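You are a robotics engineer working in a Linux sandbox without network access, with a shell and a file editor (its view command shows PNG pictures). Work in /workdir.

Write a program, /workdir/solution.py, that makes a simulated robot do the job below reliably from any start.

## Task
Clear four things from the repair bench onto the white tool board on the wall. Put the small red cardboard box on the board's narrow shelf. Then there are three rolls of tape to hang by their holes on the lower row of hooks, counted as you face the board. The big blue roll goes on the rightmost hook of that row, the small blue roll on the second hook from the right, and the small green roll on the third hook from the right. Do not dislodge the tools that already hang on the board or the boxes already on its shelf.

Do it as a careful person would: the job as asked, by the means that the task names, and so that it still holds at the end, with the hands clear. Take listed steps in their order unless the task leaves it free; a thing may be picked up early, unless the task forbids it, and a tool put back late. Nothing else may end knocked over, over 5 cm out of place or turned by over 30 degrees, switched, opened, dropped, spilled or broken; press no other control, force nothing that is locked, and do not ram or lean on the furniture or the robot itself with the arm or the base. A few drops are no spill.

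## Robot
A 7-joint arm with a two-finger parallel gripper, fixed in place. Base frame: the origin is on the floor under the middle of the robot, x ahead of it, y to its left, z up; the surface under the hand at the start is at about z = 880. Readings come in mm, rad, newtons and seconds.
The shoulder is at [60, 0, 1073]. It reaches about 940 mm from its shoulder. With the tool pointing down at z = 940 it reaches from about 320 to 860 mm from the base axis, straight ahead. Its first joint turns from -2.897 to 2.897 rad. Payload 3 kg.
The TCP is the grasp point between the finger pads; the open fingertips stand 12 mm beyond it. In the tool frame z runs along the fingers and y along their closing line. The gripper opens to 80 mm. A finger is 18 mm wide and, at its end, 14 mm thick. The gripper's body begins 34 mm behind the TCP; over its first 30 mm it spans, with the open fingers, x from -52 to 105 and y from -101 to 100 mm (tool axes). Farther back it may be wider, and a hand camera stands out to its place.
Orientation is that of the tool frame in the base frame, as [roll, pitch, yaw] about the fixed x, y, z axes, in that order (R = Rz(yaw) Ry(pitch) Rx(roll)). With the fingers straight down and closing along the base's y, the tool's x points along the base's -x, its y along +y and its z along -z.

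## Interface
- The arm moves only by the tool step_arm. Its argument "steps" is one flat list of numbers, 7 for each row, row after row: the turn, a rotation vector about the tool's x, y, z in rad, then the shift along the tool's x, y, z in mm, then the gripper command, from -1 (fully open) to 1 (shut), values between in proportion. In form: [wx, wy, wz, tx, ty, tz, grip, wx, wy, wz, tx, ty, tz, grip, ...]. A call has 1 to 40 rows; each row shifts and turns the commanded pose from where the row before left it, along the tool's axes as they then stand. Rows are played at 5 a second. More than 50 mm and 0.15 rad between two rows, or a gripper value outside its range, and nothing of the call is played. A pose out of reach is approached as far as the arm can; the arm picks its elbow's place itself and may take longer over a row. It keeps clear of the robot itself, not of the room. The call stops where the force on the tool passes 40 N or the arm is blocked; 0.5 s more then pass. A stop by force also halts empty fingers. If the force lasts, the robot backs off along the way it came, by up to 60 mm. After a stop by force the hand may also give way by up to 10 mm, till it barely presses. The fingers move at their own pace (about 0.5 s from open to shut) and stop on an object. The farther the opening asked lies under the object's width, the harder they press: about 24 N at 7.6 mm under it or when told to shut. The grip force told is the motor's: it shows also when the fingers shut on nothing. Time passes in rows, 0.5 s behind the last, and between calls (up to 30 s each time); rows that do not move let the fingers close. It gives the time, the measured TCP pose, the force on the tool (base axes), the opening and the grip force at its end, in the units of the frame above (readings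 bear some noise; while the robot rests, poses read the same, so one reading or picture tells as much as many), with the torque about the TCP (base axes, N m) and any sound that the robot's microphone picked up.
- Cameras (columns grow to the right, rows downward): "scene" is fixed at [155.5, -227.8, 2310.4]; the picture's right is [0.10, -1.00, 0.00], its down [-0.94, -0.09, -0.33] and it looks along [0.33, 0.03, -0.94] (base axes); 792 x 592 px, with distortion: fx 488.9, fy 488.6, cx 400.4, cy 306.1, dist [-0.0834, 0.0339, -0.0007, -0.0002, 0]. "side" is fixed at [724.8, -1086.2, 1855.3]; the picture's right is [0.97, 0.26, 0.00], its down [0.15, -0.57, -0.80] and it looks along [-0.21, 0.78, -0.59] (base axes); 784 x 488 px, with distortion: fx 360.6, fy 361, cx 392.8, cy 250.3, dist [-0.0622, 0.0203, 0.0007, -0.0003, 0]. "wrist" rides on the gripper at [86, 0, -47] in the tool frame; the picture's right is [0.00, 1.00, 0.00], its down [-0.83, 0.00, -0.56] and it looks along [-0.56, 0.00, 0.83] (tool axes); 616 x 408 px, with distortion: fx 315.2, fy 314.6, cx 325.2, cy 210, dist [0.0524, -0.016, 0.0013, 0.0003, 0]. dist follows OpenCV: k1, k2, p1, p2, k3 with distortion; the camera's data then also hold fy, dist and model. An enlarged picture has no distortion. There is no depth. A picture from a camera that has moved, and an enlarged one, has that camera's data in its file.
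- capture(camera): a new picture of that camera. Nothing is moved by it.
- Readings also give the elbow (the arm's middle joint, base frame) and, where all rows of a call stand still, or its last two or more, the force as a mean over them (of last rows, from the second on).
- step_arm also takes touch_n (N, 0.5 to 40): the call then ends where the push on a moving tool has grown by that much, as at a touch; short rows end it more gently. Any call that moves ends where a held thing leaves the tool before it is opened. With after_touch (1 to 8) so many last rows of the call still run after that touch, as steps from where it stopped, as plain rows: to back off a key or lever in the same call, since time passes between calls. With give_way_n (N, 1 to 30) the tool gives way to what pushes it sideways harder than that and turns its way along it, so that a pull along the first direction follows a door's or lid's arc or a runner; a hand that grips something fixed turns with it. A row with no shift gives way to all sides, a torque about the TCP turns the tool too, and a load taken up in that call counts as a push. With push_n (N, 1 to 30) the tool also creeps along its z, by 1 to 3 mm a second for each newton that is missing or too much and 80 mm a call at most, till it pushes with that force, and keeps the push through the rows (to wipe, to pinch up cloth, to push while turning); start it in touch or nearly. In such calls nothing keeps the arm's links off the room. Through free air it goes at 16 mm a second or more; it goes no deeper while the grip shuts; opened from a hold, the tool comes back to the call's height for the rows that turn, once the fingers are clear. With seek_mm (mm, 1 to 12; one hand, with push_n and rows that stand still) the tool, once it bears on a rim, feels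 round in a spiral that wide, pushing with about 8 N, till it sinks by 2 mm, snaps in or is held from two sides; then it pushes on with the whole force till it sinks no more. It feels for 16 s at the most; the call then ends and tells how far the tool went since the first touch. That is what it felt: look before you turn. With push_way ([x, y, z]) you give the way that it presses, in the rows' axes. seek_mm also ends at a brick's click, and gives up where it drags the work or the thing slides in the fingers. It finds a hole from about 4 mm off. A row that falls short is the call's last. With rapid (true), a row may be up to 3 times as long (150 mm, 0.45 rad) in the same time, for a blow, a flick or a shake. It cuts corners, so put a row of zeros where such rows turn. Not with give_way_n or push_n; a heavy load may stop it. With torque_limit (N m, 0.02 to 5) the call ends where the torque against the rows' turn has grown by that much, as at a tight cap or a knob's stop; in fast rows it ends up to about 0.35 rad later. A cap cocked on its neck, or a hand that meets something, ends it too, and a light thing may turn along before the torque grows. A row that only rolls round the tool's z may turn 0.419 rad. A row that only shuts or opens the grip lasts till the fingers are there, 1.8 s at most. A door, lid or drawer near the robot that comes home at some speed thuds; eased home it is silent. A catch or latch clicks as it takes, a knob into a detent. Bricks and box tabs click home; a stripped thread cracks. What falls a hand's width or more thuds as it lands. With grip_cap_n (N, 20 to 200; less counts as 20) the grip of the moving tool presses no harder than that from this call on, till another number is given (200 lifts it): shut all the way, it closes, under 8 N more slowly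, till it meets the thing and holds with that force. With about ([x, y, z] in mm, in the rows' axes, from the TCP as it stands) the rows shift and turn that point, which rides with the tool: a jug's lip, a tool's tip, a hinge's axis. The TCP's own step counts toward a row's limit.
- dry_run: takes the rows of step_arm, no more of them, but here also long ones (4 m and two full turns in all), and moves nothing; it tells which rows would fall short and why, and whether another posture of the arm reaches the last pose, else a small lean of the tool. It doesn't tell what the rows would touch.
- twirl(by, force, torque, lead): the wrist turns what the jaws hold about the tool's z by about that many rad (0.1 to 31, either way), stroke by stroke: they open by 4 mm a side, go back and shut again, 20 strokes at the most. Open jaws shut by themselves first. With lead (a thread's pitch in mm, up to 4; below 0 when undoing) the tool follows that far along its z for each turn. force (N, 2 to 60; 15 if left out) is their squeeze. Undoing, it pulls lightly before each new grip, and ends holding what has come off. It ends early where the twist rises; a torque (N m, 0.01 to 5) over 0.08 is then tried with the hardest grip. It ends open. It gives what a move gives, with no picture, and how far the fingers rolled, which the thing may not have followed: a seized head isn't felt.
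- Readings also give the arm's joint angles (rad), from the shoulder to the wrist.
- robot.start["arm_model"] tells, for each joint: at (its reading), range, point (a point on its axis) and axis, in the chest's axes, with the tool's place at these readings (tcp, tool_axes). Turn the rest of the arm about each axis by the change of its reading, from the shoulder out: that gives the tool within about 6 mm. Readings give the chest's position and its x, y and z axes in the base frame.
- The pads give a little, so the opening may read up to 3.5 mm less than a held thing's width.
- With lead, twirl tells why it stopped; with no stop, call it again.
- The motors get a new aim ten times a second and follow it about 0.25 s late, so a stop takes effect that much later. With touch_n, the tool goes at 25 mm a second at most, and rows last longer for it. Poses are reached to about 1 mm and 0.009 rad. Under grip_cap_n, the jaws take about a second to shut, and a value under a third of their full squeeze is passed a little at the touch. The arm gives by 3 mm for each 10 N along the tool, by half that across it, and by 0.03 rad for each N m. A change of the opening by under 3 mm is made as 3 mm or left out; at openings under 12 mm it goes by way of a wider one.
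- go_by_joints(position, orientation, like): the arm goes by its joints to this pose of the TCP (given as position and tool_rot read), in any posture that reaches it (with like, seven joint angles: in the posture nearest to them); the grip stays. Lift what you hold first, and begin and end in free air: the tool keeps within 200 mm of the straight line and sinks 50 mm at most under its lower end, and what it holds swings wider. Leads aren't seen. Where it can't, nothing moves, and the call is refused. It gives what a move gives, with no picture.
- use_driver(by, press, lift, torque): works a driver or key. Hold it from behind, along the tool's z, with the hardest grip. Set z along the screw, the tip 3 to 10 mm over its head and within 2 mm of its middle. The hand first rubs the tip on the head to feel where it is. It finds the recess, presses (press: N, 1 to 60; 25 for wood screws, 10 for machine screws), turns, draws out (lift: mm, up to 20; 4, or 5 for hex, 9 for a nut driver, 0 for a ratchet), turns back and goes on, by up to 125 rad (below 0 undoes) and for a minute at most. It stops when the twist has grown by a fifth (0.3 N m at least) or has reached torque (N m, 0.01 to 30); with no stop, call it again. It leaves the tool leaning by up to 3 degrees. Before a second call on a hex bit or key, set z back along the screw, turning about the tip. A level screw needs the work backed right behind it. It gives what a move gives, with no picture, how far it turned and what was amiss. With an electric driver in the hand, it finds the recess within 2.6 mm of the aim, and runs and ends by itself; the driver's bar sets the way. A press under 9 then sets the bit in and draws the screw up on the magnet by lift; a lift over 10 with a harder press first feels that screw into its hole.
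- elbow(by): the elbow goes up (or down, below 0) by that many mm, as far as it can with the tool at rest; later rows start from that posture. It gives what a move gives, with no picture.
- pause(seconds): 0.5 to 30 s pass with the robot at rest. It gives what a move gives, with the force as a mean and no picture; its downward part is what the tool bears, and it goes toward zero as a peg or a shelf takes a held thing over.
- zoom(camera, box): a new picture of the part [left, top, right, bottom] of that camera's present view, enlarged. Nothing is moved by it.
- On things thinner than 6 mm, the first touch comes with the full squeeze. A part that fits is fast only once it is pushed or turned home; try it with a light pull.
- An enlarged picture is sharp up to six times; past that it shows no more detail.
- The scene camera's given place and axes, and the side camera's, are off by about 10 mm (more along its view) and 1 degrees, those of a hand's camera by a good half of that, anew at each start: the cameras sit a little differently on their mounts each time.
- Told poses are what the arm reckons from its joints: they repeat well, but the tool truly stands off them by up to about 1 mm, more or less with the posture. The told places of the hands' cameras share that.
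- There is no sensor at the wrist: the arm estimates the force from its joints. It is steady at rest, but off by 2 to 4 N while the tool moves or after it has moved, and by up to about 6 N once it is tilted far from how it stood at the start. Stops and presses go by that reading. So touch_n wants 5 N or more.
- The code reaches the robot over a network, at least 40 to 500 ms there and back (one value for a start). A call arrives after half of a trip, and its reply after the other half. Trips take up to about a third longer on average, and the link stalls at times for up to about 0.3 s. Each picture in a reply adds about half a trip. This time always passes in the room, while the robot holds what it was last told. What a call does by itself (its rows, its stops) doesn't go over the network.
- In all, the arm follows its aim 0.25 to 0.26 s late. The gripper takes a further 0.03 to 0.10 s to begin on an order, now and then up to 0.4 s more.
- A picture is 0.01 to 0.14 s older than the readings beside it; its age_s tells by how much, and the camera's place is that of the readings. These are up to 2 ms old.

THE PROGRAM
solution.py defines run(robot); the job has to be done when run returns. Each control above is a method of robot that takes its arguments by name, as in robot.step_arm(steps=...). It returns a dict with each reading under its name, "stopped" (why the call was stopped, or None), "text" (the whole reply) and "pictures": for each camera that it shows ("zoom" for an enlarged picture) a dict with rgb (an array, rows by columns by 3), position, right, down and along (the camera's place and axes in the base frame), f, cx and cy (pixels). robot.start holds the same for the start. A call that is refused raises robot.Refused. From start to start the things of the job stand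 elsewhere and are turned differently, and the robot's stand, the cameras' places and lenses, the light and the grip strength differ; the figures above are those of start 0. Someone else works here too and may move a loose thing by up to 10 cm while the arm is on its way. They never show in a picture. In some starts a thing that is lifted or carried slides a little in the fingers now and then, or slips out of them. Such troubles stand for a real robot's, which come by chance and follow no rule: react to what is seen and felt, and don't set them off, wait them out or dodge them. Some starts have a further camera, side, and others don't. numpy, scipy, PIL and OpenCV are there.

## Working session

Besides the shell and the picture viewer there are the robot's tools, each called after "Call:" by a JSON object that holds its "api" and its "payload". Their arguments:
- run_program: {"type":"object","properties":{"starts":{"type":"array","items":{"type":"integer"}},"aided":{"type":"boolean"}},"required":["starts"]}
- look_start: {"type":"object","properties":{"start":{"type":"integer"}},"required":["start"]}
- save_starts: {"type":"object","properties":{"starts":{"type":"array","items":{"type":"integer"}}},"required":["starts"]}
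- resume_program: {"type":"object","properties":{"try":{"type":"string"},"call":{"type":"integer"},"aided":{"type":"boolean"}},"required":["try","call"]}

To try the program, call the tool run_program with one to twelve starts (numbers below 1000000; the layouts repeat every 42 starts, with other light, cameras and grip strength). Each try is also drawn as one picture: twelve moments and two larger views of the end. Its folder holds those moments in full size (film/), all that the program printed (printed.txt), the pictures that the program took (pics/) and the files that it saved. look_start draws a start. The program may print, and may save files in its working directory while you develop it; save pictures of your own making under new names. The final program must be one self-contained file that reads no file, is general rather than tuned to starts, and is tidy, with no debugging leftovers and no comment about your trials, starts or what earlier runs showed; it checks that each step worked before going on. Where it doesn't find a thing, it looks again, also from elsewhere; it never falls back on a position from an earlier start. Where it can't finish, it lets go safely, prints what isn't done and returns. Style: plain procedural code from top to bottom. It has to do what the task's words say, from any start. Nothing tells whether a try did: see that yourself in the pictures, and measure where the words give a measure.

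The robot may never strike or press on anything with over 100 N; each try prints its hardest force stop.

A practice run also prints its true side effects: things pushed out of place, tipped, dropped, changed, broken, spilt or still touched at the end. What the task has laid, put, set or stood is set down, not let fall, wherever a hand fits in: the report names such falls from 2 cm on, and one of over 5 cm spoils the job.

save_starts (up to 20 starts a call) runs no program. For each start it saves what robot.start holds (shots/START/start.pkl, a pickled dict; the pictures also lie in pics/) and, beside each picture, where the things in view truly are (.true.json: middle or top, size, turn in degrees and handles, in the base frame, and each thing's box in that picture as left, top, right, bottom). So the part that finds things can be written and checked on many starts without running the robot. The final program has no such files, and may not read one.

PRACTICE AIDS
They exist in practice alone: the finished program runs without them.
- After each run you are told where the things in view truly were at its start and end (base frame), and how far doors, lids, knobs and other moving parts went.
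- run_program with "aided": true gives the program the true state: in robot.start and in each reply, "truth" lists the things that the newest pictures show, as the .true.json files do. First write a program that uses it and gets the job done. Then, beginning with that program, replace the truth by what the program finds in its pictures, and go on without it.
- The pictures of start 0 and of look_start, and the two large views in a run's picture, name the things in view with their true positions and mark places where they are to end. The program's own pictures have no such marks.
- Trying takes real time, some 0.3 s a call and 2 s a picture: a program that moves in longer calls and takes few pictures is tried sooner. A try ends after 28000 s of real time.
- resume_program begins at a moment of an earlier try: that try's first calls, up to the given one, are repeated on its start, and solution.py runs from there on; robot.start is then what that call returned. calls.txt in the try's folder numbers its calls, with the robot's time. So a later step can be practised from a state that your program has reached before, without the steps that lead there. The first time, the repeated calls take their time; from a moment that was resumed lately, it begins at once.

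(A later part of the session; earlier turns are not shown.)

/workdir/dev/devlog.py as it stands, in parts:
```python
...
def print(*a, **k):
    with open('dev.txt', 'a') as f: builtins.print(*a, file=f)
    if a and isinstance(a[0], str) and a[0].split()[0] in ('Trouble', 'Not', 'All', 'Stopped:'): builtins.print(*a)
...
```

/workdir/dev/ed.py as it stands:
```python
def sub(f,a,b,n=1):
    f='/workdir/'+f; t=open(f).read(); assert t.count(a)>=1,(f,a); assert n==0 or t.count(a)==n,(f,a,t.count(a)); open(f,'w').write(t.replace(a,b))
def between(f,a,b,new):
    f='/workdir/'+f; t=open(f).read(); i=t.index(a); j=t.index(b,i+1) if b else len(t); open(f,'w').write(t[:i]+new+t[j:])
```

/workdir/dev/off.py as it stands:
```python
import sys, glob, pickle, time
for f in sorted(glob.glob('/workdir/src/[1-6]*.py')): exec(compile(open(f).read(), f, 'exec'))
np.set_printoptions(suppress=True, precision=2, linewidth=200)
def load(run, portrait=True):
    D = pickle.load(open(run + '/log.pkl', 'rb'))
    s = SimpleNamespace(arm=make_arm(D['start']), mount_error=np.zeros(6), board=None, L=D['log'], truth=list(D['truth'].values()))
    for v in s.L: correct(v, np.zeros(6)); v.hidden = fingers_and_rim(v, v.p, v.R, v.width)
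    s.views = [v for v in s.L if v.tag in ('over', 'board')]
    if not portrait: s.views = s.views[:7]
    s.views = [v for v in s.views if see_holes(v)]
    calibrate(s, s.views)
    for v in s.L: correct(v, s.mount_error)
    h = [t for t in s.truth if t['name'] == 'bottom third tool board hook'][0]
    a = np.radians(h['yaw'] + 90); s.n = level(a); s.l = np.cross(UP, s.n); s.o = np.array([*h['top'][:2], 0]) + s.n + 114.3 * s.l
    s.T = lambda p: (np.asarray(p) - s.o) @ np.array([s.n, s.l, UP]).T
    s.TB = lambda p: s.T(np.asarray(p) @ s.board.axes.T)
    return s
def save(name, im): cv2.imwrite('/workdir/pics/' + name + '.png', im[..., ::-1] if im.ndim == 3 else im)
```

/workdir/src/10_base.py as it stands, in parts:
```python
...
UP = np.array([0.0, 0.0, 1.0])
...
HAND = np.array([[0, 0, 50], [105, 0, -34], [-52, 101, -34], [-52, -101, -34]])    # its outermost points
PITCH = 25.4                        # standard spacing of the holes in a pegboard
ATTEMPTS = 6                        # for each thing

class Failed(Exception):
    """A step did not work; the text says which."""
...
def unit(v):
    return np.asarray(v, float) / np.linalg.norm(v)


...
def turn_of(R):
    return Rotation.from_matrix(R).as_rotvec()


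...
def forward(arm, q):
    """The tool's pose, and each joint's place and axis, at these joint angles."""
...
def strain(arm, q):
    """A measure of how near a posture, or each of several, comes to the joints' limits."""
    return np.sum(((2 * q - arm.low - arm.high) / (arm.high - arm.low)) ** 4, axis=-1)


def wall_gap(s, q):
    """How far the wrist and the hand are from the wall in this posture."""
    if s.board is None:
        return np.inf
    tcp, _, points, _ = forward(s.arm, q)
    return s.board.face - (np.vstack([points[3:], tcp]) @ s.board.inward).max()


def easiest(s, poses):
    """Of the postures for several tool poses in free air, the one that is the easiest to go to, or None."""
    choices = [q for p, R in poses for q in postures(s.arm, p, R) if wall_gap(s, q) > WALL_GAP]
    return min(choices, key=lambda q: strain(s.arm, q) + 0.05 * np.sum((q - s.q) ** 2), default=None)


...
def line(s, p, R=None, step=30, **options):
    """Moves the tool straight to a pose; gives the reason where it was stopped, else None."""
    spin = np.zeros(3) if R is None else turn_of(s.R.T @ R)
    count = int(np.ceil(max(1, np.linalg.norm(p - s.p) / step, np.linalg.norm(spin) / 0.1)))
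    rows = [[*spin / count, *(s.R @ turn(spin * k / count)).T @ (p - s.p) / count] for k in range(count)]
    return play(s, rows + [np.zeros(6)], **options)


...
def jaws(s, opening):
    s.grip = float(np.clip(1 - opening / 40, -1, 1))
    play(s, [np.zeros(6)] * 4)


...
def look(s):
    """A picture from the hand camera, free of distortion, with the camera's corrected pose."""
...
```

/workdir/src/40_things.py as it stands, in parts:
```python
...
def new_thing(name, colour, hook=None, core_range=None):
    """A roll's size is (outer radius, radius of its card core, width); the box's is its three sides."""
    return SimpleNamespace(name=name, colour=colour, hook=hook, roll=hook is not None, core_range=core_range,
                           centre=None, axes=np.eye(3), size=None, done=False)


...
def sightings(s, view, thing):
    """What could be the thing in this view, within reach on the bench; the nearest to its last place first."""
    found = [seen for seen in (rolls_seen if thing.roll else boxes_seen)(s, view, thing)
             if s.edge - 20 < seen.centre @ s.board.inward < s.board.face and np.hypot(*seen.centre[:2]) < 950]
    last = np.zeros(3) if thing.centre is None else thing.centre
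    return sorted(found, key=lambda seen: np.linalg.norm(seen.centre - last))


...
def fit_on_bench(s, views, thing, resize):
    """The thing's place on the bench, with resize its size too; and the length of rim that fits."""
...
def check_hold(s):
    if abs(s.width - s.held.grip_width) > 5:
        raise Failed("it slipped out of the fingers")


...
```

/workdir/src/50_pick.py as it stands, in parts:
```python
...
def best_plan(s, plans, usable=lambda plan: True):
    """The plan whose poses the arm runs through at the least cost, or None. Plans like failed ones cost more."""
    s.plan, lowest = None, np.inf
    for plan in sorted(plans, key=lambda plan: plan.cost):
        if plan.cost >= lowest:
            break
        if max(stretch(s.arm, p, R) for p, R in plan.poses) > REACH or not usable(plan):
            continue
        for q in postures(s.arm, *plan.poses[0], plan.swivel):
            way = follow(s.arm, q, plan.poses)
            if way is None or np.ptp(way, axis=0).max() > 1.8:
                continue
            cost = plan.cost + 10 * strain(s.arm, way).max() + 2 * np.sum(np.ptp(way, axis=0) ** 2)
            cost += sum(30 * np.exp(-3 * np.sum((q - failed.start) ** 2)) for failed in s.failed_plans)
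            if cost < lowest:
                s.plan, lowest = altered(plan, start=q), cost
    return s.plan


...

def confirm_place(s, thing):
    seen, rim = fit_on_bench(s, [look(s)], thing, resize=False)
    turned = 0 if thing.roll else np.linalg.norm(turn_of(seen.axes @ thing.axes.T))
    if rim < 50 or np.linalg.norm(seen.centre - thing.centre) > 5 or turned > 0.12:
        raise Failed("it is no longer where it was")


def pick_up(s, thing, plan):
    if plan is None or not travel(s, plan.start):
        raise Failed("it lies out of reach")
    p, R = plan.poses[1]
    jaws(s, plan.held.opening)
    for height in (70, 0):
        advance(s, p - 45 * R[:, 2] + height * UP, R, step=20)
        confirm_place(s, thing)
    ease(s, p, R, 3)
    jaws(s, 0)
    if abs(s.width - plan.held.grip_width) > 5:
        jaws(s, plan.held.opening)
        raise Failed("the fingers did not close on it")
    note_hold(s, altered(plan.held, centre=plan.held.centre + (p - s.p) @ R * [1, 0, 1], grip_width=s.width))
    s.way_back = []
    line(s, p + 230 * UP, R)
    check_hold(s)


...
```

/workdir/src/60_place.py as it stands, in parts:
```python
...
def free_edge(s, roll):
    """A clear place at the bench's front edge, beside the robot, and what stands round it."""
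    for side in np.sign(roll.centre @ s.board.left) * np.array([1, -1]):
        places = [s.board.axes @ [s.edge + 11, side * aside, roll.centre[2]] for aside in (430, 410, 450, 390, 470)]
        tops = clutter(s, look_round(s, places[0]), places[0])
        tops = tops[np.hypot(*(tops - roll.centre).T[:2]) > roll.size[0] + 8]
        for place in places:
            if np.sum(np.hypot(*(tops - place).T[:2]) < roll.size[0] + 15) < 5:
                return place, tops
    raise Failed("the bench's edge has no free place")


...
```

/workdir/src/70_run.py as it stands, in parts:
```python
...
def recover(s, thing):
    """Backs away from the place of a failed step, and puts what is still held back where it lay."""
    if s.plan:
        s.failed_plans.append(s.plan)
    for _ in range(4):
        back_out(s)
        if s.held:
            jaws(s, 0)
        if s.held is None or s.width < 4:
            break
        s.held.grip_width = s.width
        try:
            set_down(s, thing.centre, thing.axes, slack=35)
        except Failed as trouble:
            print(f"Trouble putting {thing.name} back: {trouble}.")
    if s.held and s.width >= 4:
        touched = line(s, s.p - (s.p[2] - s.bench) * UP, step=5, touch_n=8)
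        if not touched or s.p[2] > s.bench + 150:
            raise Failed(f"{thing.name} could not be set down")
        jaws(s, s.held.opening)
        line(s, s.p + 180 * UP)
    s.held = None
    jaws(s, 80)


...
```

```bash
cd /workdir; cat > /tmp/e.py <<'EOF'
exec(open('/workdir/dev/ed.py').read())
sub('src/10_base.py','''PITCH = 25.4 ''','''MAST = np.array([-165, 185])        # where the robot's own mast stands
PITCH = 25.4 ''')
sub('src/10_base.py','ATTEMPTS = 6 ','ATTEMPTS = 8 ')
sub('src/10_base.py','''def wall_gap(s, q):''','''def mast_cost(arm, q):
    """Grows as the forearm comes near the robot's mast."""
    elbow, wrist = forward(arm, q)[2][3:5, :2]
    return max(0, 145 - np.linalg.norm(np.linspace(elbow, wrist, 8) - MAST, axis=1).min()) / 10


def wall_gap(s, q):''')
sub('src/10_base.py','''    return min(choices, key=lambda q: strain(s.arm, q) + 0.05 * np.sum((q - s.q) ** 2), default=None)''',
'''    return min(choices, default=None,
               key=lambda q: strain(s.arm, q) + mast_cost(s.arm, q) + 0.05 * np.sum((q - s.q) ** 2))''')
sub('src/50_pick.py','''            cost += sum(30 *''','''            cost += 30 * mast_cost(s.arm, q)
            cost += sum(30 *''')
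between('src/50_pick.py','def confirm_place(','def pick_up(','''def confirm_place(s, thing):
    view = look(s)
    seen, rim = fit_on_bench(s, [view], thing, resize=False)
    moved = np.linalg.norm(np.cross(seen.centre - thing.centre, unit(thing.centre - view.eye)))
    turned = 0 if thing.roll else np.linalg.norm(turn_of(seen.axes @ thing.axes.T))
    if rim < 50 or moved > 5 or turned > 0.12:
        raise Failed("it is no longer where it was")


''')
sub('src/50_pick.py','''    line(s, p + 230 * UP, R)
    check_hold(s)
''','''    if thing.centre @ s.board.inward < s.edge + 25:    # it is not carried over the bench's edge
        line(s, p + 35 * UP, R)
        check_hold(s)
        p = p + 55 * s.board.inward
    line(s, p + 230 * UP, R)
    check_hold(s)
''')
sub('src/60_place.py','for side in np.sign(roll.centre @ s.board.left) * np.array([1, -1]):','for side in (-1, 1):')
sub('src/70_run.py','''        jaws(s, s.held.opening)
        line(s, s.p + 180 * UP)
    s.held = None
    jaws(s, 80)
''','''        jaws(s, s.held.opening)
    s.held = None
    line(s, s.p + max(0, s.bench + 230 - s.p[2]) * UP)
    jaws(s, 80)
''')
EOF
python /tmp/e.py; ./build.sh; sed -n '/^def pick_up/,/^def tool_pose/p' src/50_pick.py
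```

```text
1400 solution.py
def pick_up(s, thing, plan):
    if plan is None or not travel(s, plan.start):
        raise Failed("it lies out of reach")
    p, R = plan.poses[1]
    jaws(s, plan.held.opening)
    for height in (70, 0):
        advance(s, p - 45 * R[:, 2] + height * UP, R, step=20)
        confirm_place(s, thing)
    ease(s, p, R, 3)
    jaws(s, 0)
    if abs(s.width - plan.held.grip_width) > 5:
        jaws(s, plan.held.opening)
        raise Failed("the fingers did not close on it")
    note_hold(s, altered(plan.held, centre=plan.held.centre + (p - s.p) @ R * [1, 0, 1], grip_width=s.width))
    s.way_back = []
    if thing.centre @ s.board.inward < s.edge + 25:    # it is not carried over the bench's edge
        line(s, p + 35 * UP, R)
        check_hold(s)
        p = p + 55 * s.board.inward
    line(s, p + 230 * UP, R)
    check_hold(s)


def tool_pose(held, centre, axes):
```

Call:
{"api": "run_program", "payload": {"starts": [86,89,90,93,97,99,100,102], "aided": true}}

```text
start 86: the program ran to its end; ended at 282 s after 192 calls; force stops 0; side effects: none; picture: runs/021_start86/film.png
truly, at the start (base frame, mm): fret wire box middle [394.0, -286.0, 900.0], turned 173.0 degrees; tool board shelf top [827.0, 80.0, 1308.0], turned -90.0 degrees; insulating tape middle [290.0, -230.0, 889.0], turned 90.0 degrees; bottom second tool board hook top [826.0, 194.0, 1503.0], turned -90.0 degrees; insulating tape middle [290.0, -340.0, 889.0], turned 90.0 degrees; bottom third tool board hook top [826.0, -34.0, 1503.0], turned -90.0 degrees; masking tape middle [330.0, -540.0, 892.0], turned 90.0 degrees; bottom right tool board hook top [819.0, -288.0, 1503.0], turned -90.0 degrees; screw box middle [827.0, 60.0, 1330.0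], turned -93.0 degrees; d string tuning peg middle [520.0, -55.0, 979.0], turned to -0.0 degrees (shut 0.0, open 360.0); a string tuning peg middle [520.0, -15.0, 979.0], turned to -0.0 degrees (shut 0.0, open 360.0); low e tuning peg middle [520.0, 25.0, 979.0], turned to -0.0 degrees (shut 0.0, open 360.0); screw box middle [827.0, 132.0, 1330.0], turned -87.0 degrees; g string tuning peg middle [400.0, -55.0, 979.0], turned to 0.0 degrees (shut 0.0, open 360.0); soldering iron middle [568.0, -197.0, 929.0], turned 0.0 degrees; nut driver middle [855.0, -111.0, 1599.0], turned -165.0 degrees
truly, at the end (base frame, mm): fret wire box middle [817.0, -105.0, 1328.0], turned 89.0 degrees; tool board shelf top [827.0, 80.0, 1308.0], turned -90.0 degrees; insulating tape middle [819.0, 194.0, 1486.0], turned 91.0 degrees; bottom second tool board hook top [826.0, 194.0, 1503.0], turned -90.0 degrees; insulating tape middle [819.0, -34.0, 1486.0], turned 87.0 degrees; bottom third tool board hook top [826.0, -34.0, 1503.0], turned -90.0 degrees; masking tape middle [806.0, -289.0, 1469.0], turned 88.0 degrees; bottom right tool board hook top [819.0, -288.0, 1503.0], turned -90.0 degrees; flat screwdriver middle [856.0, 270.0, 1607.0], turned -44.0 degrees; screw box middle [827.0, 132.0, 1330.0], turned -87.0 degrees; sleeving box middle [827.0, 230.0, 1323.0], turned -89.0 degrees; screw box middle [827.0, 60.0, 1330.0], turned -93.0 degrees; rubber mallet middle [816.0, 448.0, 1556.0], turned 179.0 degrees; nut driver middle [855.0, -111.0, 1599.0], turned -165.0 degrees
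truly, parts that move: d string tuning peg turns from 0 (shut) to 360 (open) degrees: -0 at the start, -0 to -0 on the way, -0 at the end; a string tuning peg turns from 0 (shut) to 360 (open) degrees: -0 at the start, -0 to -0 on the way, -0 at the end; low e tuning peg turns from 0 (shut) to 360 (open) degrees: -0 at the start, -0 to -0 on the way, -0 at the end; g string tuning peg turns from 0 (shut) to 360 (open) degrees: 0 at the start, 0 to 0 on the way, 0 at the end; low e guitar string turns from -1 (shut) to 1 (open) degrees: 0 at the start, 0 to 0 on the way, 0 at the end; a guitar string turns from -1 (shut) to 1 (open) degrees: 0 at the start, 0 to 0 on the way, 0 at the end; high e guitar string turns from -1 (shut) to 1 (open) degrees: 0 at the start, 0 to 0 on the way, 0 at the end; b guitar string turns from -1 (shut) to 1 (open) degrees: 0 at the start, 0 to 0 on the way, 0 at the end
Trouble with the small blue roll: it is no longer where it was.
All four things are on the tool board.

start 89: the program ran to its end; ended at 298 s after 194 calls; force stops 0; side effects: none; picture: runs/021_start89/film.png
truly, at the start (base frame, mm): fret wire box middle [429.0, -403.0, 900.0], turned 90.0 degrees; tool board shelf top [827.0, 80.0, 1308.0], turned -90.0 degrees; insulating tape middle [290.0, -230.0, 889.0], turned 90.0 degrees; bottom second tool board hook top [826.0, 194.0, 1503.0], turned -90.0 degrees; insulating tape middle [290.0, -340.0, 889.0], turned 90.0 degrees; bottom third tool board hook top [826.0, -34.0, 1503.0], turned -90.0 degrees; masking tape middle [330.0, -540.0, 892.0], turned 90.0 degrees; bottom right tool board hook top [819.0, -288.0, 1503.0], turned -90.0 degrees; screw box middle [827.0, 60.0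, 1330.0], turned -93.0 degrees; d string tuning peg middle [520.0, -55.0, 979.0], turned to -0.0 degrees (shut 0.0, open 360.0); a string tuning peg middle [520.0, -15.0, 979.0], turned to -0.0 degrees (shut 0.0, open 360.0); low e tuning peg middle [520.0, 25.0, 979.0], turned to -0.0 degrees (shut 0.0, open 360.0); g string tuning peg middle [400.0, -55.0, 979.0], turned to 0.0 degrees (shut 0.0, open 360.0); screw box middle [827.0, 132.0, 1330.0], turned -87.0 degrees; b string tuning peg middle [400.0, -15.0, 979.0], turned to 0.0 degrees (shut 0.0, open 360.0); soldering iron middle [568.0, -197.0, 929.0], turned 0.0 degrees
truly, at the end (base frame, mm): fret wire box middle [818.0, -106.0, 1328.0], turned 90.0 degrees; tool board shelf top [827.0, 80.0, 1308.0], turned -90.0 degrees; insulating tape middle [818.0, 195.0, 1486.0], turned -90.0 degrees; bottom second tool board hook top [826.0, 194.0, 1503.0], turned -90.0 degrees; insulating tape middle [819.0, -34.0, 1486.0], turned -36.0 degrees; bottom third tool board hook top [826.0, -34.0, 1503.0], turned -90.0 degrees; masking tape middle [809.0, -288.0, 1468.0], turned 90.0 degrees; bottom right tool board hook top [819.0, -288.0, 1503.0], turned -90.0 degrees; flat screwdriver middle [856.0, 270.0, 1607.0], turned -44.0 degrees; screw box middle [827.0, 132.0, 1330.0], turned -87.0 degrees; sleeving box middle [827.0, 230.0, 1323.0], turned -89.0 degrees; screw box middle [827.0, 60.0, 1330.0], turned -93.0 degrees; rubber mallet middle [816.0, 448.0, 1556.0], turned 179.0 degrees; nut driver middle [855.0, -111.0, 1599.0], turned -165.0 degrees
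truly, parts that move: d string tuning peg turns from 0 (shut) to 360 (open) degrees: -0 at the start, -0 to -0 on the way, -0 at the end; a string tuning peg turns from 0 (shut) to 360 (open) degrees: -0 at the start, -0 to -0 on the way, -0 at the end; low e tuning peg turns from 0 (shut) to 360 (open) degrees: -0 at the start, -0 to -0 on the way, -0 at the end; g string tuning peg turns from 0 (shut) to 360 (open) degrees: 0 at the start, 0 to 0 on the way, 0 at the end; b string tuning peg turns from 0 (shut) to 360 (open) degrees: 0 at the start, 0 to 0 on the way, 0 at the end; high e tuning peg turns from 0 (shut) to 360 (open) degrees: 0 at the start, 0 to 0 on the way, 0 at the end; high e guitar string turns from -1 (shut) to 1 (open) degrees: 0 at the start, 0 to 0 on the way, 0 at the end; b guitar string turns from -1 (shut) to 1 (open) degrees: 0 at the start, 0 to 0 on the way, 0 at the end
Trouble with the small blue roll: it slipped out of the fingers.
All four things are on the tool board.

start 90: the program ran to its end; ended at 293 s after 196 calls; force stops 0; side effects: none; picture: runs/021_start90/film.png
truly, at the start (base frame, mm): fret wire box middle [490.0, 60.0, 900.0], turned -98.0 degrees; tool board shelf top [528.0, 641.0, 1308.0], turned -45.0 degrees; insulating tape middle [368.0, 42.0, 889.0], turned 135.0 degrees; bottom second tool board hook top [447.0, 721.0, 1503.0], turned -45.0 degrees; insulating tape middle [445.0, -35.0, 889.0], turned 135.0 degrees; bottom third tool board hook top [608.0, 560.0, 1503.0], turned -45.0 degrees; masking tape middle [615.0, -148.0, 892.0], turned 135.0 degrees; bottom right tool board hook top [783.0, 375.0, 1503.0], turned -45.0 degrees; soldering station switch middle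 [598.0, 127.0, 917.0], turned to -18.0 degrees (shut -18.0, open 18.0); iron temperature knob middle [563.0, 167.0, 915.0], turned to -0.0 degrees (shut -135.0, open 135.0); clamped jack plug middle [684.0, 23.0, 921.0], turned -45.0 degrees; soldering station middle [589.0, 221.0, 922.0], turned -45.0 degrees; spare knob middle [990.0, 94.0, 1212.0], turned -73.0 degrees; soldering iron middle [541.0, 262.0, 929.0], turned 45.0 degrees; boxed valve middle [972.0, 114.0, 1480.0], turned -45.0 degrees
truly, at the end (base frame, mm): fret wire box middle [651.0, 502.0, 1328.0], turned -45.0 degrees; tool board shelf top [528.0, 641.0, 1308.0], turned -45.0 degrees; insulating tape middle [442.0, 716.0, 1487.0], turned 118.0 degrees; bottom second tool board hook top [447.0, 721.0, 1503.0], turned -45.0 degrees; insulating tape middle [603.0, 554.0, 1487.0], turned 139.0 degrees; bottom third tool board hook top [608.0, 560.0, 1503.0], turned -45.0 degrees; masking tape middle [776.0, 367.0, 1468.0], turned 134.0 degrees; bottom right tool board hook top [783.0, 375.0, 1503.0], turned -45.0 degrees; flat screwdriver middle [415.0, 797.0, 1607.0], turned 1.0 degrees; screw box middle [491.0, 678.0, 1330.0], turned -42.0 degrees; screw box middle [542.0, 627.0, 1330.0], turned -48.0 degrees; sleeving box middle [422.0, 747.0, 1323.0], turned -44.0 degrees; nut driver middle [683.0, 526.0, 1599.0], turned -120.0 degrees; rubber mallet middle [260.0, 894.0, 1556.0], turned -136.0 degrees
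truly, parts that move: soldering station switch turns from -18 (shut) to 18 (open) degrees: -18 at the start, -18 to -18 on the way, -18 at the end; iron temperature knob turns from -135 (shut) to 135 (open) degrees: -0 at the start, -0 to -0 on the way, -0 at the end; low e tuning peg turns from 0 (shut) to 360 (open) degrees: -0 at the start, -0 to -0 on the way, -0 at the end; a string tuning peg turns from 0 (shut) to 360 (open) degrees: -0 at the start, -0 to -0 on the way, -0 at the end; high e tuning peg turns from 0 (shut) to 360 (open) degrees: 0 at the start, 0 to 0 on the way, 0 at the end; b string tuning peg turns from 0 (shut) to 360 (open) degrees: 0 at the start, 0 to 0 on the way, 0 at the end; d string tuning peg turns from 0 (shut) to 360 (open) degrees: -0 at the start, -0 to -0 on the way, -0 at the end; g string tuning peg turns from 0 (shut) to 360 (open) degrees: 0 at the start, 0 to 0 on the way, 0 at the end
Trouble with the red box: it slipped out of the fingers.
All four things are on the tool board.

start 93: the program ran to its end; ended at 269 s after 169 calls; force stops 0; side effects: none; picture: runs/021_start93/film.png
truly, at the start (base frame, mm): fret wire box middle [407.0, -203.0, 900.0], turned -18.0 degrees; tool board shelf top [827.0, 180.0, 1308.0], turned -90.0 degrees; insulating tape middle [290.0, -130.0, 889.0], turned 90.0 degrees; bottom second tool board hook top [826.0, 294.0, 1503.0], turned -90.0 degrees; insulating tape middle [290.0, -240.0, 889.0], turned 90.0 degrees; bottom third tool board hook top [826.0, 66.0, 1503.0], turned -90.0 degrees; masking tape middle [330.0, -440.0, 892.0], turned 90.0 degrees; bottom right tool board hook top [819.0, -188.0, 1503.0], turned -90.0 degrees; screw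 box middle [827.0, 160.0, 1330.0], turned -93.0 degrees; d string tuning peg middle [520.0, 45.0, 979.0], turned to -0.0 degrees (shut 0.0, open 360.0); a string tuning peg middle [520.0, 85.0, 979.0], turned to -0.0 degrees (shut 0.0, open 360.0); low e tuning peg middle [520.0, 125.0, 979.0], turned to -0.0 degrees (shut 0.0, open 360.0); screw box middle [827.0, 232.0, 1330.0], turned -87.0 degrees; soldering iron middle [568.0, -97.0, 929.0], turned 0.0 degrees; nut driver middle [855.0, -11.0, 1599.0], turned -165.0 degrees; soldering station middle [573.0, -160.0, 922.0], turned -90.0 degrees
truly, at the end (base frame, mm): fret wire box middle [814.0, -6.0, 1328.0], turned -90.0 degrees; tool board shelf top [827.0, 180.0, 1308.0], turned -90.0 degrees; insulating tape middle [819.0, 295.0, 1486.0], turned -89.0 degrees; bottom second tool board hook top [826.0, 294.0, 1503.0], turned -90.0 degrees; insulating tape middle [819.0, 66.0, 1486.0], turned 89.0 degrees; bottom third tool board hook top [826.0, 66.0, 1503.0], turned -90.0 degrees; masking tape middle [807.0, -189.0, 1468.0], turned 91.0 degrees; bottom right tool board hook top [819.0, -188.0, 1503.0], turned -90.0 degrees; flat screwdriver middle [856.0, 370.0, 1607.0], turned -44.0 degrees; screw box middle [827.0, 232.0, 1330.0], turned -87.0 degrees; screw box middle [827.0, 160.0, 1330.0], turned -93.0 degrees; sleeving box middle [827.0, 330.0, 1323.0], turned -89.0 degrees; nut driver middle [855.0, -11.0, 1599.0], turned -165.0 degrees; rubber mallet middle [816.0, 548.0, 1556.0], turned 179.0 degrees
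truly, parts that move: d string tuning peg turns from 0 (shut) to 360 (open) degrees: -0 at the start, -0 to -0 on the way, -0 at the end; a string tuning peg turns from 0 (shut) to 360 (open) degrees: -0 at the start, -0 to -0 on the way, -0 at the end; low e tuning peg turns from 0 (shut) to 360 (open) degrees: -0 at the start, -0 to -0 on the way, -0 at the end; b guitar string turns from -1 (shut) to 1 (open) degrees: 0 at the start, 0 to 0 on the way, 0 at the end; g guitar string turns from -1 (shut) to 1 (open) degrees: 0 at the start, 0 to 0 on the way, 0 at the end; d guitar string turns from -1 (shut) to 1 (open) degrees: 0 at the start, 0 to 0 on the way, 0 at the end; a guitar string turns from -1 (shut) to 1 (open) degrees: 0 at the start, 0 to 0 on the way, 0 at the end; low e guitar string turns from -1 (shut) to 1 (open) degrees: 0 at the start, 0 to 0 on the way, 0 at the end
All four things are on the tool board.

start 97: the program ran to its end; ended at 253 s after 171 calls; force stops 0; side effects: none; picture: runs/021_start97/film.png
truly, at the start (base frame, mm): fret wire box middle [402.0, 85.0, 900.0], turned 161.0 degrees; tool board shelf top [493.0, 677.0, 1308.0], turned -45.0 degrees; insulating tape middle [322.0, 71.0, 889.0], turned 129.0 degrees; bottom second tool board hook top [411.0, 757.0, 1503.0], turned -45.0 degrees; insulating tape middle [410.0, 0.0, 889.0], turned 135.0 degrees; bottom third tool board hook top [573.0, 595.0, 1503.0], turned -45.0 degrees; masking tape middle [580.0, -113.0, 892.0], turned 135.0 degrees; bottom right tool board hook top [748.0, 411.0, 1503.0], turned -45.0 degrees; spare knob middle [929.0, 155.0, 1212.0], turned -23.0 degrees; soldering station switch middle [563.0, 163.0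, 917.0], turned to -18.0 degrees (shut -18.0, open 18.0); boxed valve middle [914.0, 172.0, 1480.0], turned -45.0 degrees; spare knob middle [955.0, 130.0, 1212.0], turned -73.0 degrees; spare knob middle [955.0, 183.0, 1212.0], turned 169.0 degrees; iron temperature knob middle [527.0, 202.0, 915.0], turned to -0.0 degrees (shut -135.0, open 135.0); boxed valve middle [936.0, 150.0, 1480.0], turned -45.0 degrees; clamped jack plug middle [649.0, 58.0, 921.0], turned -45.0 degrees
truly, at the end (base frame, mm): fret wire box middle [616.0, 538.0, 1328.0], turned 135.0 degrees; tool board shelf top [493.0, 677.0, 1308.0], turned -45.0 degrees; insulating tape middle [407.0, 752.0, 1487.0], turned -42.0 degrees; bottom second tool board hook top [411.0, 757.0, 1503.0], turned -45.0 degrees; insulating tape middle [568.0, 590.0, 1487.0], turned 138.0 degrees; bottom third tool board hook top [573.0, 595.0, 1503.0], turned -45.0 degrees; masking tape middle [741.0, 405.0, 1468.0], turned 136.0 degrees; bottom right tool board hook top [748.0, 411.0, 1503.0], turned -45.0 degrees; flat screwdriver middle [379.0, 832.0, 1607.0], turned 1.0 degrees; screw box middle [456.0, 713.0, 1330.0], turned -42.0 degrees; screw box middle [507.0, 663.0, 1330.0], turned -48.0 degrees; sleeving box middle [387.0, 783.0, 1323.0], turned -44.0 degrees; nut driver middle [648.0, 562.0, 1599.0], turned -120.0 degrees; rubber mallet middle [225.0, 930.0, 1556.0], turned -136.0 degrees
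truly, parts that move: soldering station switch turns from -18 (shut) to 18 (open) degrees: -18 at the start, -18 to -18 on the way, -18 at the end; iron temperature knob turns from -135 (shut) to 135 (open) degrees: -0 at the start, -0 to -0 on the way, -0 at the end; low e tuning peg turns from 0 (shut) to 360 (open) degrees: -0 at the start, -0 to -0 on the way, -0 at the end; a string tuning peg turns from 0 (shut) to 360 (open) degrees: -0 at the start, -0 to -0 on the way, -0 at the end; high e tuning peg turns from 0 (shut) to 360 (open) degrees: 0 at the start, 0 to 0 on the way, 0 at the end; d string tuning peg turns from 0 (shut) to 360 (open) degrees: -0 at the start, -0 to -0 on the way, -0 at the end; b string tuning peg turns from 0 (shut) to 360 (open) degrees: 0 at the start, 0 to 0 on the way, 0 at the end; g string tuning peg turns from 0 (shut) to 360 (open) degrees: 0 at the start, 0 to 0 on the way, 0 at the end
All four things are on the tool board.

start 99: the program ran to its end; ended at 253 s after 171 calls; force stops 0; side effects: none; picture: runs/021_start99/film.png
truly, at the start (base frame, mm): fret wire box middle [348.0, 183.0, 900.0], turned -12.0 degrees; tool board shelf top [457.0, 712.0, 1308.0], turned -45.0 degrees; insulating tape middle [296.0, 111.0, 889.0], turned 134.0 degrees; bottom second tool board hook top [376.0, 792.0, 1503.0], turned -45.0 degrees; insulating tape middle [375.0, 35.0, 889.0], turned 135.0 degrees; bottom third tool board hook top [537.0, 630.0, 1503.0], turned -45.0 degrees; masking tape middle [544.0, -78.0, 892.0], turned 135.0 degrees; bottom right tool board hook top [712.0, 446.0, 1503.0], turned -45.0 degrees; boxed valve middle [901.0, 185.0, 1480.0], turned -45.0 degrees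; soldering station switch middle [528.0, 198.0, 917.0], turned to -18.0 degrees (shut -18.0, open 18.0); boxed valve middle [922.0, 162.0, 1480.0], turned -45.0 degrees; clamped jack plug middle [613.0, 94.0, 921.0], turned -45.0 degrees; iron temperature knob middle [492.0, 237.0, 915.0], turned to -0.0 degrees (shut -135.0, open 135.0); spare knob middle [972.0, 113.0, 1212.0], turned -37.0 degrees; soldering station middle [518.0, 292.0, 922.0], turned -45.0 degrees; knob tray middle [972.0, 166.0, 1215.0], turned -45.0 degrees
truly, at the end (base frame, mm): fret wire box middle [579.0, 573.0, 1328.0], turned -45.0 degrees; tool board shelf top [457.0, 712.0, 1308.0], turned -45.0 degrees; insulating tape middle [371.0, 787.0, 1487.0], turned -43.0 degrees; bottom second tool board hook top [376.0, 792.0, 1503.0], turned -45.0 degrees; insulating tape middle [532.0, 625.0, 1487.0], turned 150.0 degrees; bottom third tool board hook top [537.0, 630.0, 1503.0], turned -45.0 degrees; masking tape middle [707.0, 440.0, 1468.0], turned 136.0 degrees; bottom right tool board hook top [712.0, 446.0, 1503.0], turned -45.0 degrees; flat screwdriver middle [344.0, 867.0, 1607.0], turned 1.0 degrees; screw box middle [421.0, 749.0, 1330.0], turned -42.0 degrees; screw box middle [472.0, 698.0, 1330.0], turned -48.0 degrees; sleeving box middle [351.0, 818.0, 1323.0], turned -44.0 degrees; nut driver middle [612.0, 597.0, 1599.0], turned -120.0 degrees; rubber mallet middle [189.0, 965.0, 1556.0], turned -136.0 degrees
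truly, parts that move: soldering station switch turns from -18 (shut) to 18 (open) degrees: -18 at the start, -18 to -18 on the way, -18 at the end; iron temperature knob turns from -135 (shut) to 135 (open) degrees: -0 at the start, -0 to -0 on the way, -0 at the end; low e tuning peg turns from 0 (shut) to 360 (open) degrees: -0 at the start, -0 to -0 on the way, -0 at the end; a string tuning peg turns from 0 (shut) to 360 (open) degrees: -0 at the start, -0 to -0 on the way, -0 at the end; high e tuning peg turns from 0 (shut) to 360 (open) degrees: 0 at the start, 0 to 0 on the way, 0 at the end; d string tuning peg turns from 0 (shut) to 360 (open) degrees: -0 at the start, -0 to -0 on the way, -0 at the end; b string tuning peg turns from 0 (shut) to 360 (open) degrees: 0 at the start, 0 to 0 on the way, 0 at the end; g string tuning peg turns from 0 (shut) to 360 (open) degrees: 0 at the start, 0 to 0 on the way, 0 at the end
All four things are on the tool board.

start 100: the program ran to its end; ended at 251 s after 169 calls; force stops 0; side effects: none; picture: runs/021_start100/film.png
truly, at the start (base frame, mm): fret wire box middle [408.0, -205.0, 900.0], turned -29.0 degrees; tool board shelf top [827.0, 180.0, 1308.0], turned -90.0 degrees; insulating tape middle [290.0, -130.0, 889.0], turned 90.0 degrees; bottom second tool board hook top [826.0, 294.0, 1503.0], turned -90.0 degrees; insulating tape middle [290.0, -240.0, 889.0], turned 90.0 degrees; bottom third tool board hook top [826.0, 66.0, 1503.0], turned -90.0 degrees; masking tape middle [330.0, -440.0, 892.0], turned 90.0 degrees; bottom right tool board hook top [819.0, -188.0, 1503.0], turned -90.0 degrees; screw box middle [827.0, 160.0, 1330.0], turned -93.0 degrees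; d string tuning peg middle [520.0, 45.0, 979.0], turned to -0.0 degrees (shut 0.0, open 360.0); a string tuning peg middle [520.0, 85.0, 979.0], turned to -0.0 degrees (shut 0.0, open 360.0); low e tuning peg middle [520.0, 125.0, 979.0], turned to -0.0 degrees (shut 0.0, open 360.0); screw box middle [827.0, 232.0, 1330.0], turned -87.0 degrees; g string tuning peg middle [400.0, 45.0, 979.0], turned to 0.0 degrees (shut 0.0, open 360.0); soldering iron middle [568.0, -97.0, 929.0], turned 0.0 degrees; b string tuning peg middle [400.0, 85.0, 979.0], turned to 0.0 degrees (shut 0.0, open 360.0)
truly, at the end (base frame, mm): fret wire box middle [815.0, -4.0, 1328.0], turned -90.0 degrees; tool board shelf top [827.0, 180.0, 1308.0], turned -90.0 degrees; insulating tape middle [822.0, 294.0, 1486.0], turned -88.0 degrees; bottom second tool board hook top [826.0, 294.0, 1503.0], turned -90.0 degrees; insulating tape middle [818.0, 66.0, 1486.0], turned 94.0 degrees; bottom third tool board hook top [826.0, 66.0, 1503.0], turned -90.0 degrees; masking tape middle [806.0, -188.0, 1469.0], turned 91.0 degrees; bottom right tool board hook top [819.0, -188.0, 1503.0], turned -90.0 degrees; flat screwdriver middle [856.0, 370.0, 1607.0], turned -44.0 degrees; screw box middle [827.0, 232.0, 1330.0], turned -87.0 degrees; screw box middle [827.0, 160.0, 1330.0], turned -93.0 degrees; sleeving box middle [827.0, 330.0, 1323.0], turned -89.0 degrees; nut driver middle [855.0, -11.0, 1599.0], turned -165.0 degrees; rubber mallet middle [816.0, 548.0, 1556.0], turned 179.0 degrees
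truly, parts that move: d string tuning peg turns from 0 (shut) to 360 (open) degrees: -0 at the start, -0 to -0 on the way, -0 at the end; a string tuning peg turns from 0 (shut) to 360 (open) degrees: -0 at the start, -0 to -0 on the way, -0 at the end; low e tuning peg turns from 0 (shut) to 360 (open) degrees: -0 at the start, -0 to -0 on the way, -0 at the end; g string tuning peg turns from 0 (shut) to 360 (open) degrees: 0 at the start, 0 to 0 on the way, 0 at the end; b string tuning peg turns from 0 (shut) to 360 (open) degrees: 0 at the start, 0 to 0 on the way, 0 at the end; high e tuning peg turns from 0 (shut) to 360 (open) degrees: 0 at the start, 0 to 0 on the way, 0 at the end; high e guitar string turns from -1 (shut) to 1 (open) degrees: 0 at the start, 0 to 0 on the way, 0 at the end; b guitar string turns from -1 (shut) to 1 (open) degrees: 0 at the start, 0 to 0 on the way, 0 at the end
All four things are on the tool board.

start 102: the program ran to its end; ended at 255 s after 169 calls; force stops 0; side effects: none; picture: runs/021_start102/film.png
truly, at the start (base frame, mm): fret wire box middle [316.0, -330.0, 900.0], turned -33.0 degrees; insulating tape middle [290.0, -130.0, 889.0], turned 90.0 degrees; bottom second tool board hook top [826.0, 294.0, 1503.0], turned -90.0 degrees; insulating tape middle [290.0, -240.0, 889.0], turned 90.0 degrees; bottom third tool board hook top [826.0, 66.0, 1503.0], turned -90.0 degrees; masking tape middle [330.0, -440.0, 892.0], turned 90.0 degrees; bottom right tool board hook top [819.0, -188.0, 1503.0], turned -90.0 degrees; screw box middle [827.0, 160.0, 1330.0], turned -93.0 degrees; d string tuning peg middle [520.0, 45.0, 979.0], turned to -0.0 degrees (shut 0.0, open 360.0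); a string tuning peg middle [520.0, 85.0, 979.0], turned to -0.0 degrees (shut 0.0, open 360.0); low e tuning peg middle [520.0, 125.0, 979.0], turned to -0.0 degrees (shut 0.0, open 360.0); screw box middle [827.0, 232.0, 1330.0], turned -87.0 degrees; g string tuning peg middle [400.0, 45.0, 979.0], turned to 0.0 degrees (shut 0.0, open 360.0); soldering iron middle [568.0, -97.0, 929.0], turned 0.0 degrees; b string tuning peg middle [400.0, 85.0, 979.0], turned to 0.0 degrees (shut 0.0, open 360.0); nut driver middle [855.0, -11.0, 1599.0], turned -165.0 degrees
truly, at the end (base frame, mm): fret wire box middle [816.0, -5.0, 1328.0], turned -90.0 degrees; tool board shelf top [827.0, 180.0, 1308.0], turned -90.0 degrees; insulating tape middle [820.0, 294.0, 1486.0], turned -89.0 degrees; bottom second tool board hook top [826.0, 294.0, 1503.0], turned -90.0 degrees; insulating tape middle [818.0, 66.0, 1486.0], turned 91.0 degrees; bottom third tool board hook top [826.0, 66.0, 1503.0], turned -90.0 degrees; masking tape middle [808.0, -188.0, 1468.0], turned 92.0 degrees; bottom right tool board hook top [819.0, -188.0, 1503.0], turned -90.0 degrees; flat screwdriver middle [856.0, 370.0, 1607.0], turned -44.0 degrees; screw box middle [827.0, 232.0, 1330.0], turned -87.0 degrees; screw box middle [827.0, 160.0, 1330.0], turned -93.0 degrees; sleeving box middle [827.0, 330.0, 1323.0], turned -89.0 degrees; nut driver middle [855.0, -11.0, 1599.0], turned -165.0 degrees; rubber mallet middle [816.0, 548.0, 1556.0], turned 179.0 degrees
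truly, parts that move: d string tuning peg turns from 0 (shut) to 360 (open) degrees: -0 at the start, -0 to -0 on the way, -0 at the end; a string tuning peg turns from 0 (shut) to 360 (open) degrees: -0 at the start, -0 to -0 on the way, -0 at the end; low e tuning peg turns from 0 (shut) to 360 (open) degrees: -0 at the start, -0 to -0 on the way, -0 at the end; g string tuning peg turns from 0 (shut) to 360 (open) degrees: 0 at the start, 0 to 0 on the way, 0 at the end; b string tuning peg turns from 0 (shut) to 360 (open) degrees: 0 at the start, 0 to 0 on the way, 0 at the end; high e tuning peg turns from 0 (shut) to 360 (open) degrees: 0 at the start, 0 to 0 on the way, 0 at the end; high e guitar string turns from -1 (shut) to 1 (open) degrees: 0 at the start, 0 to 0 on the way, 0 at the end; b guitar string turns from -1 (shut) to 1 (open) degrees: 0 at the start, 0 to 0 on the way, 0 at the end
All four things are on the tool board.
```

```bash
cd /workdir; cat > dev/t29.py <<'EOF'
exec(open('/workdir/dev/off.py').read())
ims=[]
for run,a,b in (('runs/019_start42',23,40),('runs/019_start53',32,52)):
    D=pickle.load(open(run+'/log.pkl','rb')); L=D['log']; s=SimpleNamespace(**D['s']); th=new_thing('b','red')
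    print(run)
    for k in range(a,b):
        v=L[k]; t=[t for t in v.truth if 'fret wire' in t['name']]
        print(k,v.tag,v.eye.round(),'true' if t else '',[(f.centre.round().tolist(),f.size.round().tolist()) for f in sightings(s,v,th)])
        if t and len(ims)<(3 if '42' in run else 6) and k%2==0: ims.append(v.rgb)
save('m0',cv2.resize(np.vstack([np.hstack(ims[:3]),np.hstack(ims[3:6])]),None,fx=0.7,fy=0.7,interpolation=cv2.INTER_AREA))
EOF
python dev/t29.py
```

```text
runs/019_start42
23 inspect [ 303. -328. 1276.] true []
24 inspect [ 472. -309. 1277.] true []
25 inspect [ 543. -470. 1277.] true []
26 inspect [ 417. -585. 1275.] true []
27 inspect [ 266. -500. 1275.] true []
28 inspect [ 384. -225. 1438.] true [([716.0, -189.0, 900.0], [93.0, 62.0, 40.0])]
29 inspect [ 512. -136. 1274.] true [([717.0, -191.0, 900.0], [93.0, 61.0, 40.0])]
30 inspect [ 578. -294. 1278.] true [([718.0, -189.0, 900.0], [99.0, 53.0, 40.0])]
31 inspect [ 225. -384. 1439.] true []
32 inspect [ 445.    2. 1438.] true []
33 inspect [ 384.  224. 1439.] true []
34 inspect [ 220.  385. 1439.] true []
35 inspect [  -2. -445. 1439.] true []
36 inspect [   3.  444. 1438.] true []
37 check [ 416. -150. 1502.] true []
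38 inspect [ 512. -134. 1273.] true [([718.0, -191.0, 900.0], [93.0, 60.0, 40.0])]
39 inspect [ 580. -293. 1278.] true [([719.0, -189.0, 900.0], [99.0, 53.0, 40.0])]
runs/019_start53
32 inspect [ 320.  133. 1254.] true []
33 inspect [ 355.  293. 1252.] true []
34 inspect [ 511.  306. 1251.] true []
35 inspect [ 573.  158. 1253.] true []
36 inspect [ 455.   53. 1254.] true []
37 inspect [ 436.  122. 1413.] true [([533.0, 387.0, 900.0], [139.0, 63.0, 40.0])]
38 inspect [ 424.  312. 1254.] true [([521.0, 359.0, 900.0], [128.0, 23.0, 40.0]), ([566.0, 358.0, 900.0], [125.0, 30.0, 40.0])]
39 inspect [ 421.  472. 1250.] true [([547.0, 303.0, 900.0], [140.0, 71.0, 40.0])]
40 inspect [ 573.  261. 1254.] true [([496.0, 375.0, 900.0], [135.0, 64.0, 40.0])]
41 inspect [ 439. -111. 1414.] true []
42 inspect [ 317.  324. 1413.] true [([553.0, 350.0, 900.0], [114.0, 71.0, 40.0])]
43 inspect [ 439.  282. 1254.] true [([540.0, 368.0, 900.0], [133.0, 68.0, 40.0])]
44 inspect [ 446.  443. 1251.] true [([539.0, 312.0, 900.0], [135.0, 66.0, 40.0])]
45 inspect [ 589.  223. 1254.] true [([492.0, 387.0, 900.0], [141.0, 67.0, 40.0])]
46 inspect [ 112.  439. 1414.] true []
47 inspect [ 323. -316. 1414.] true []
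48 check [ 328.  364. 1498.] true []
49 inspect [ 388.  305. 1254.] true [([552.0, 358.0, 900.0], [136.0, 85.0, 40.0])]
50 inspect [ 376.  468. 1250.] true [([560.0, 304.0, 900.0], [140.0, 81.0, 40.0])]
51 inspect [ 541.  264. 1254.] true [([507.0, 375.0, 900.0], [134.0, 59.0, 40.0])]
```

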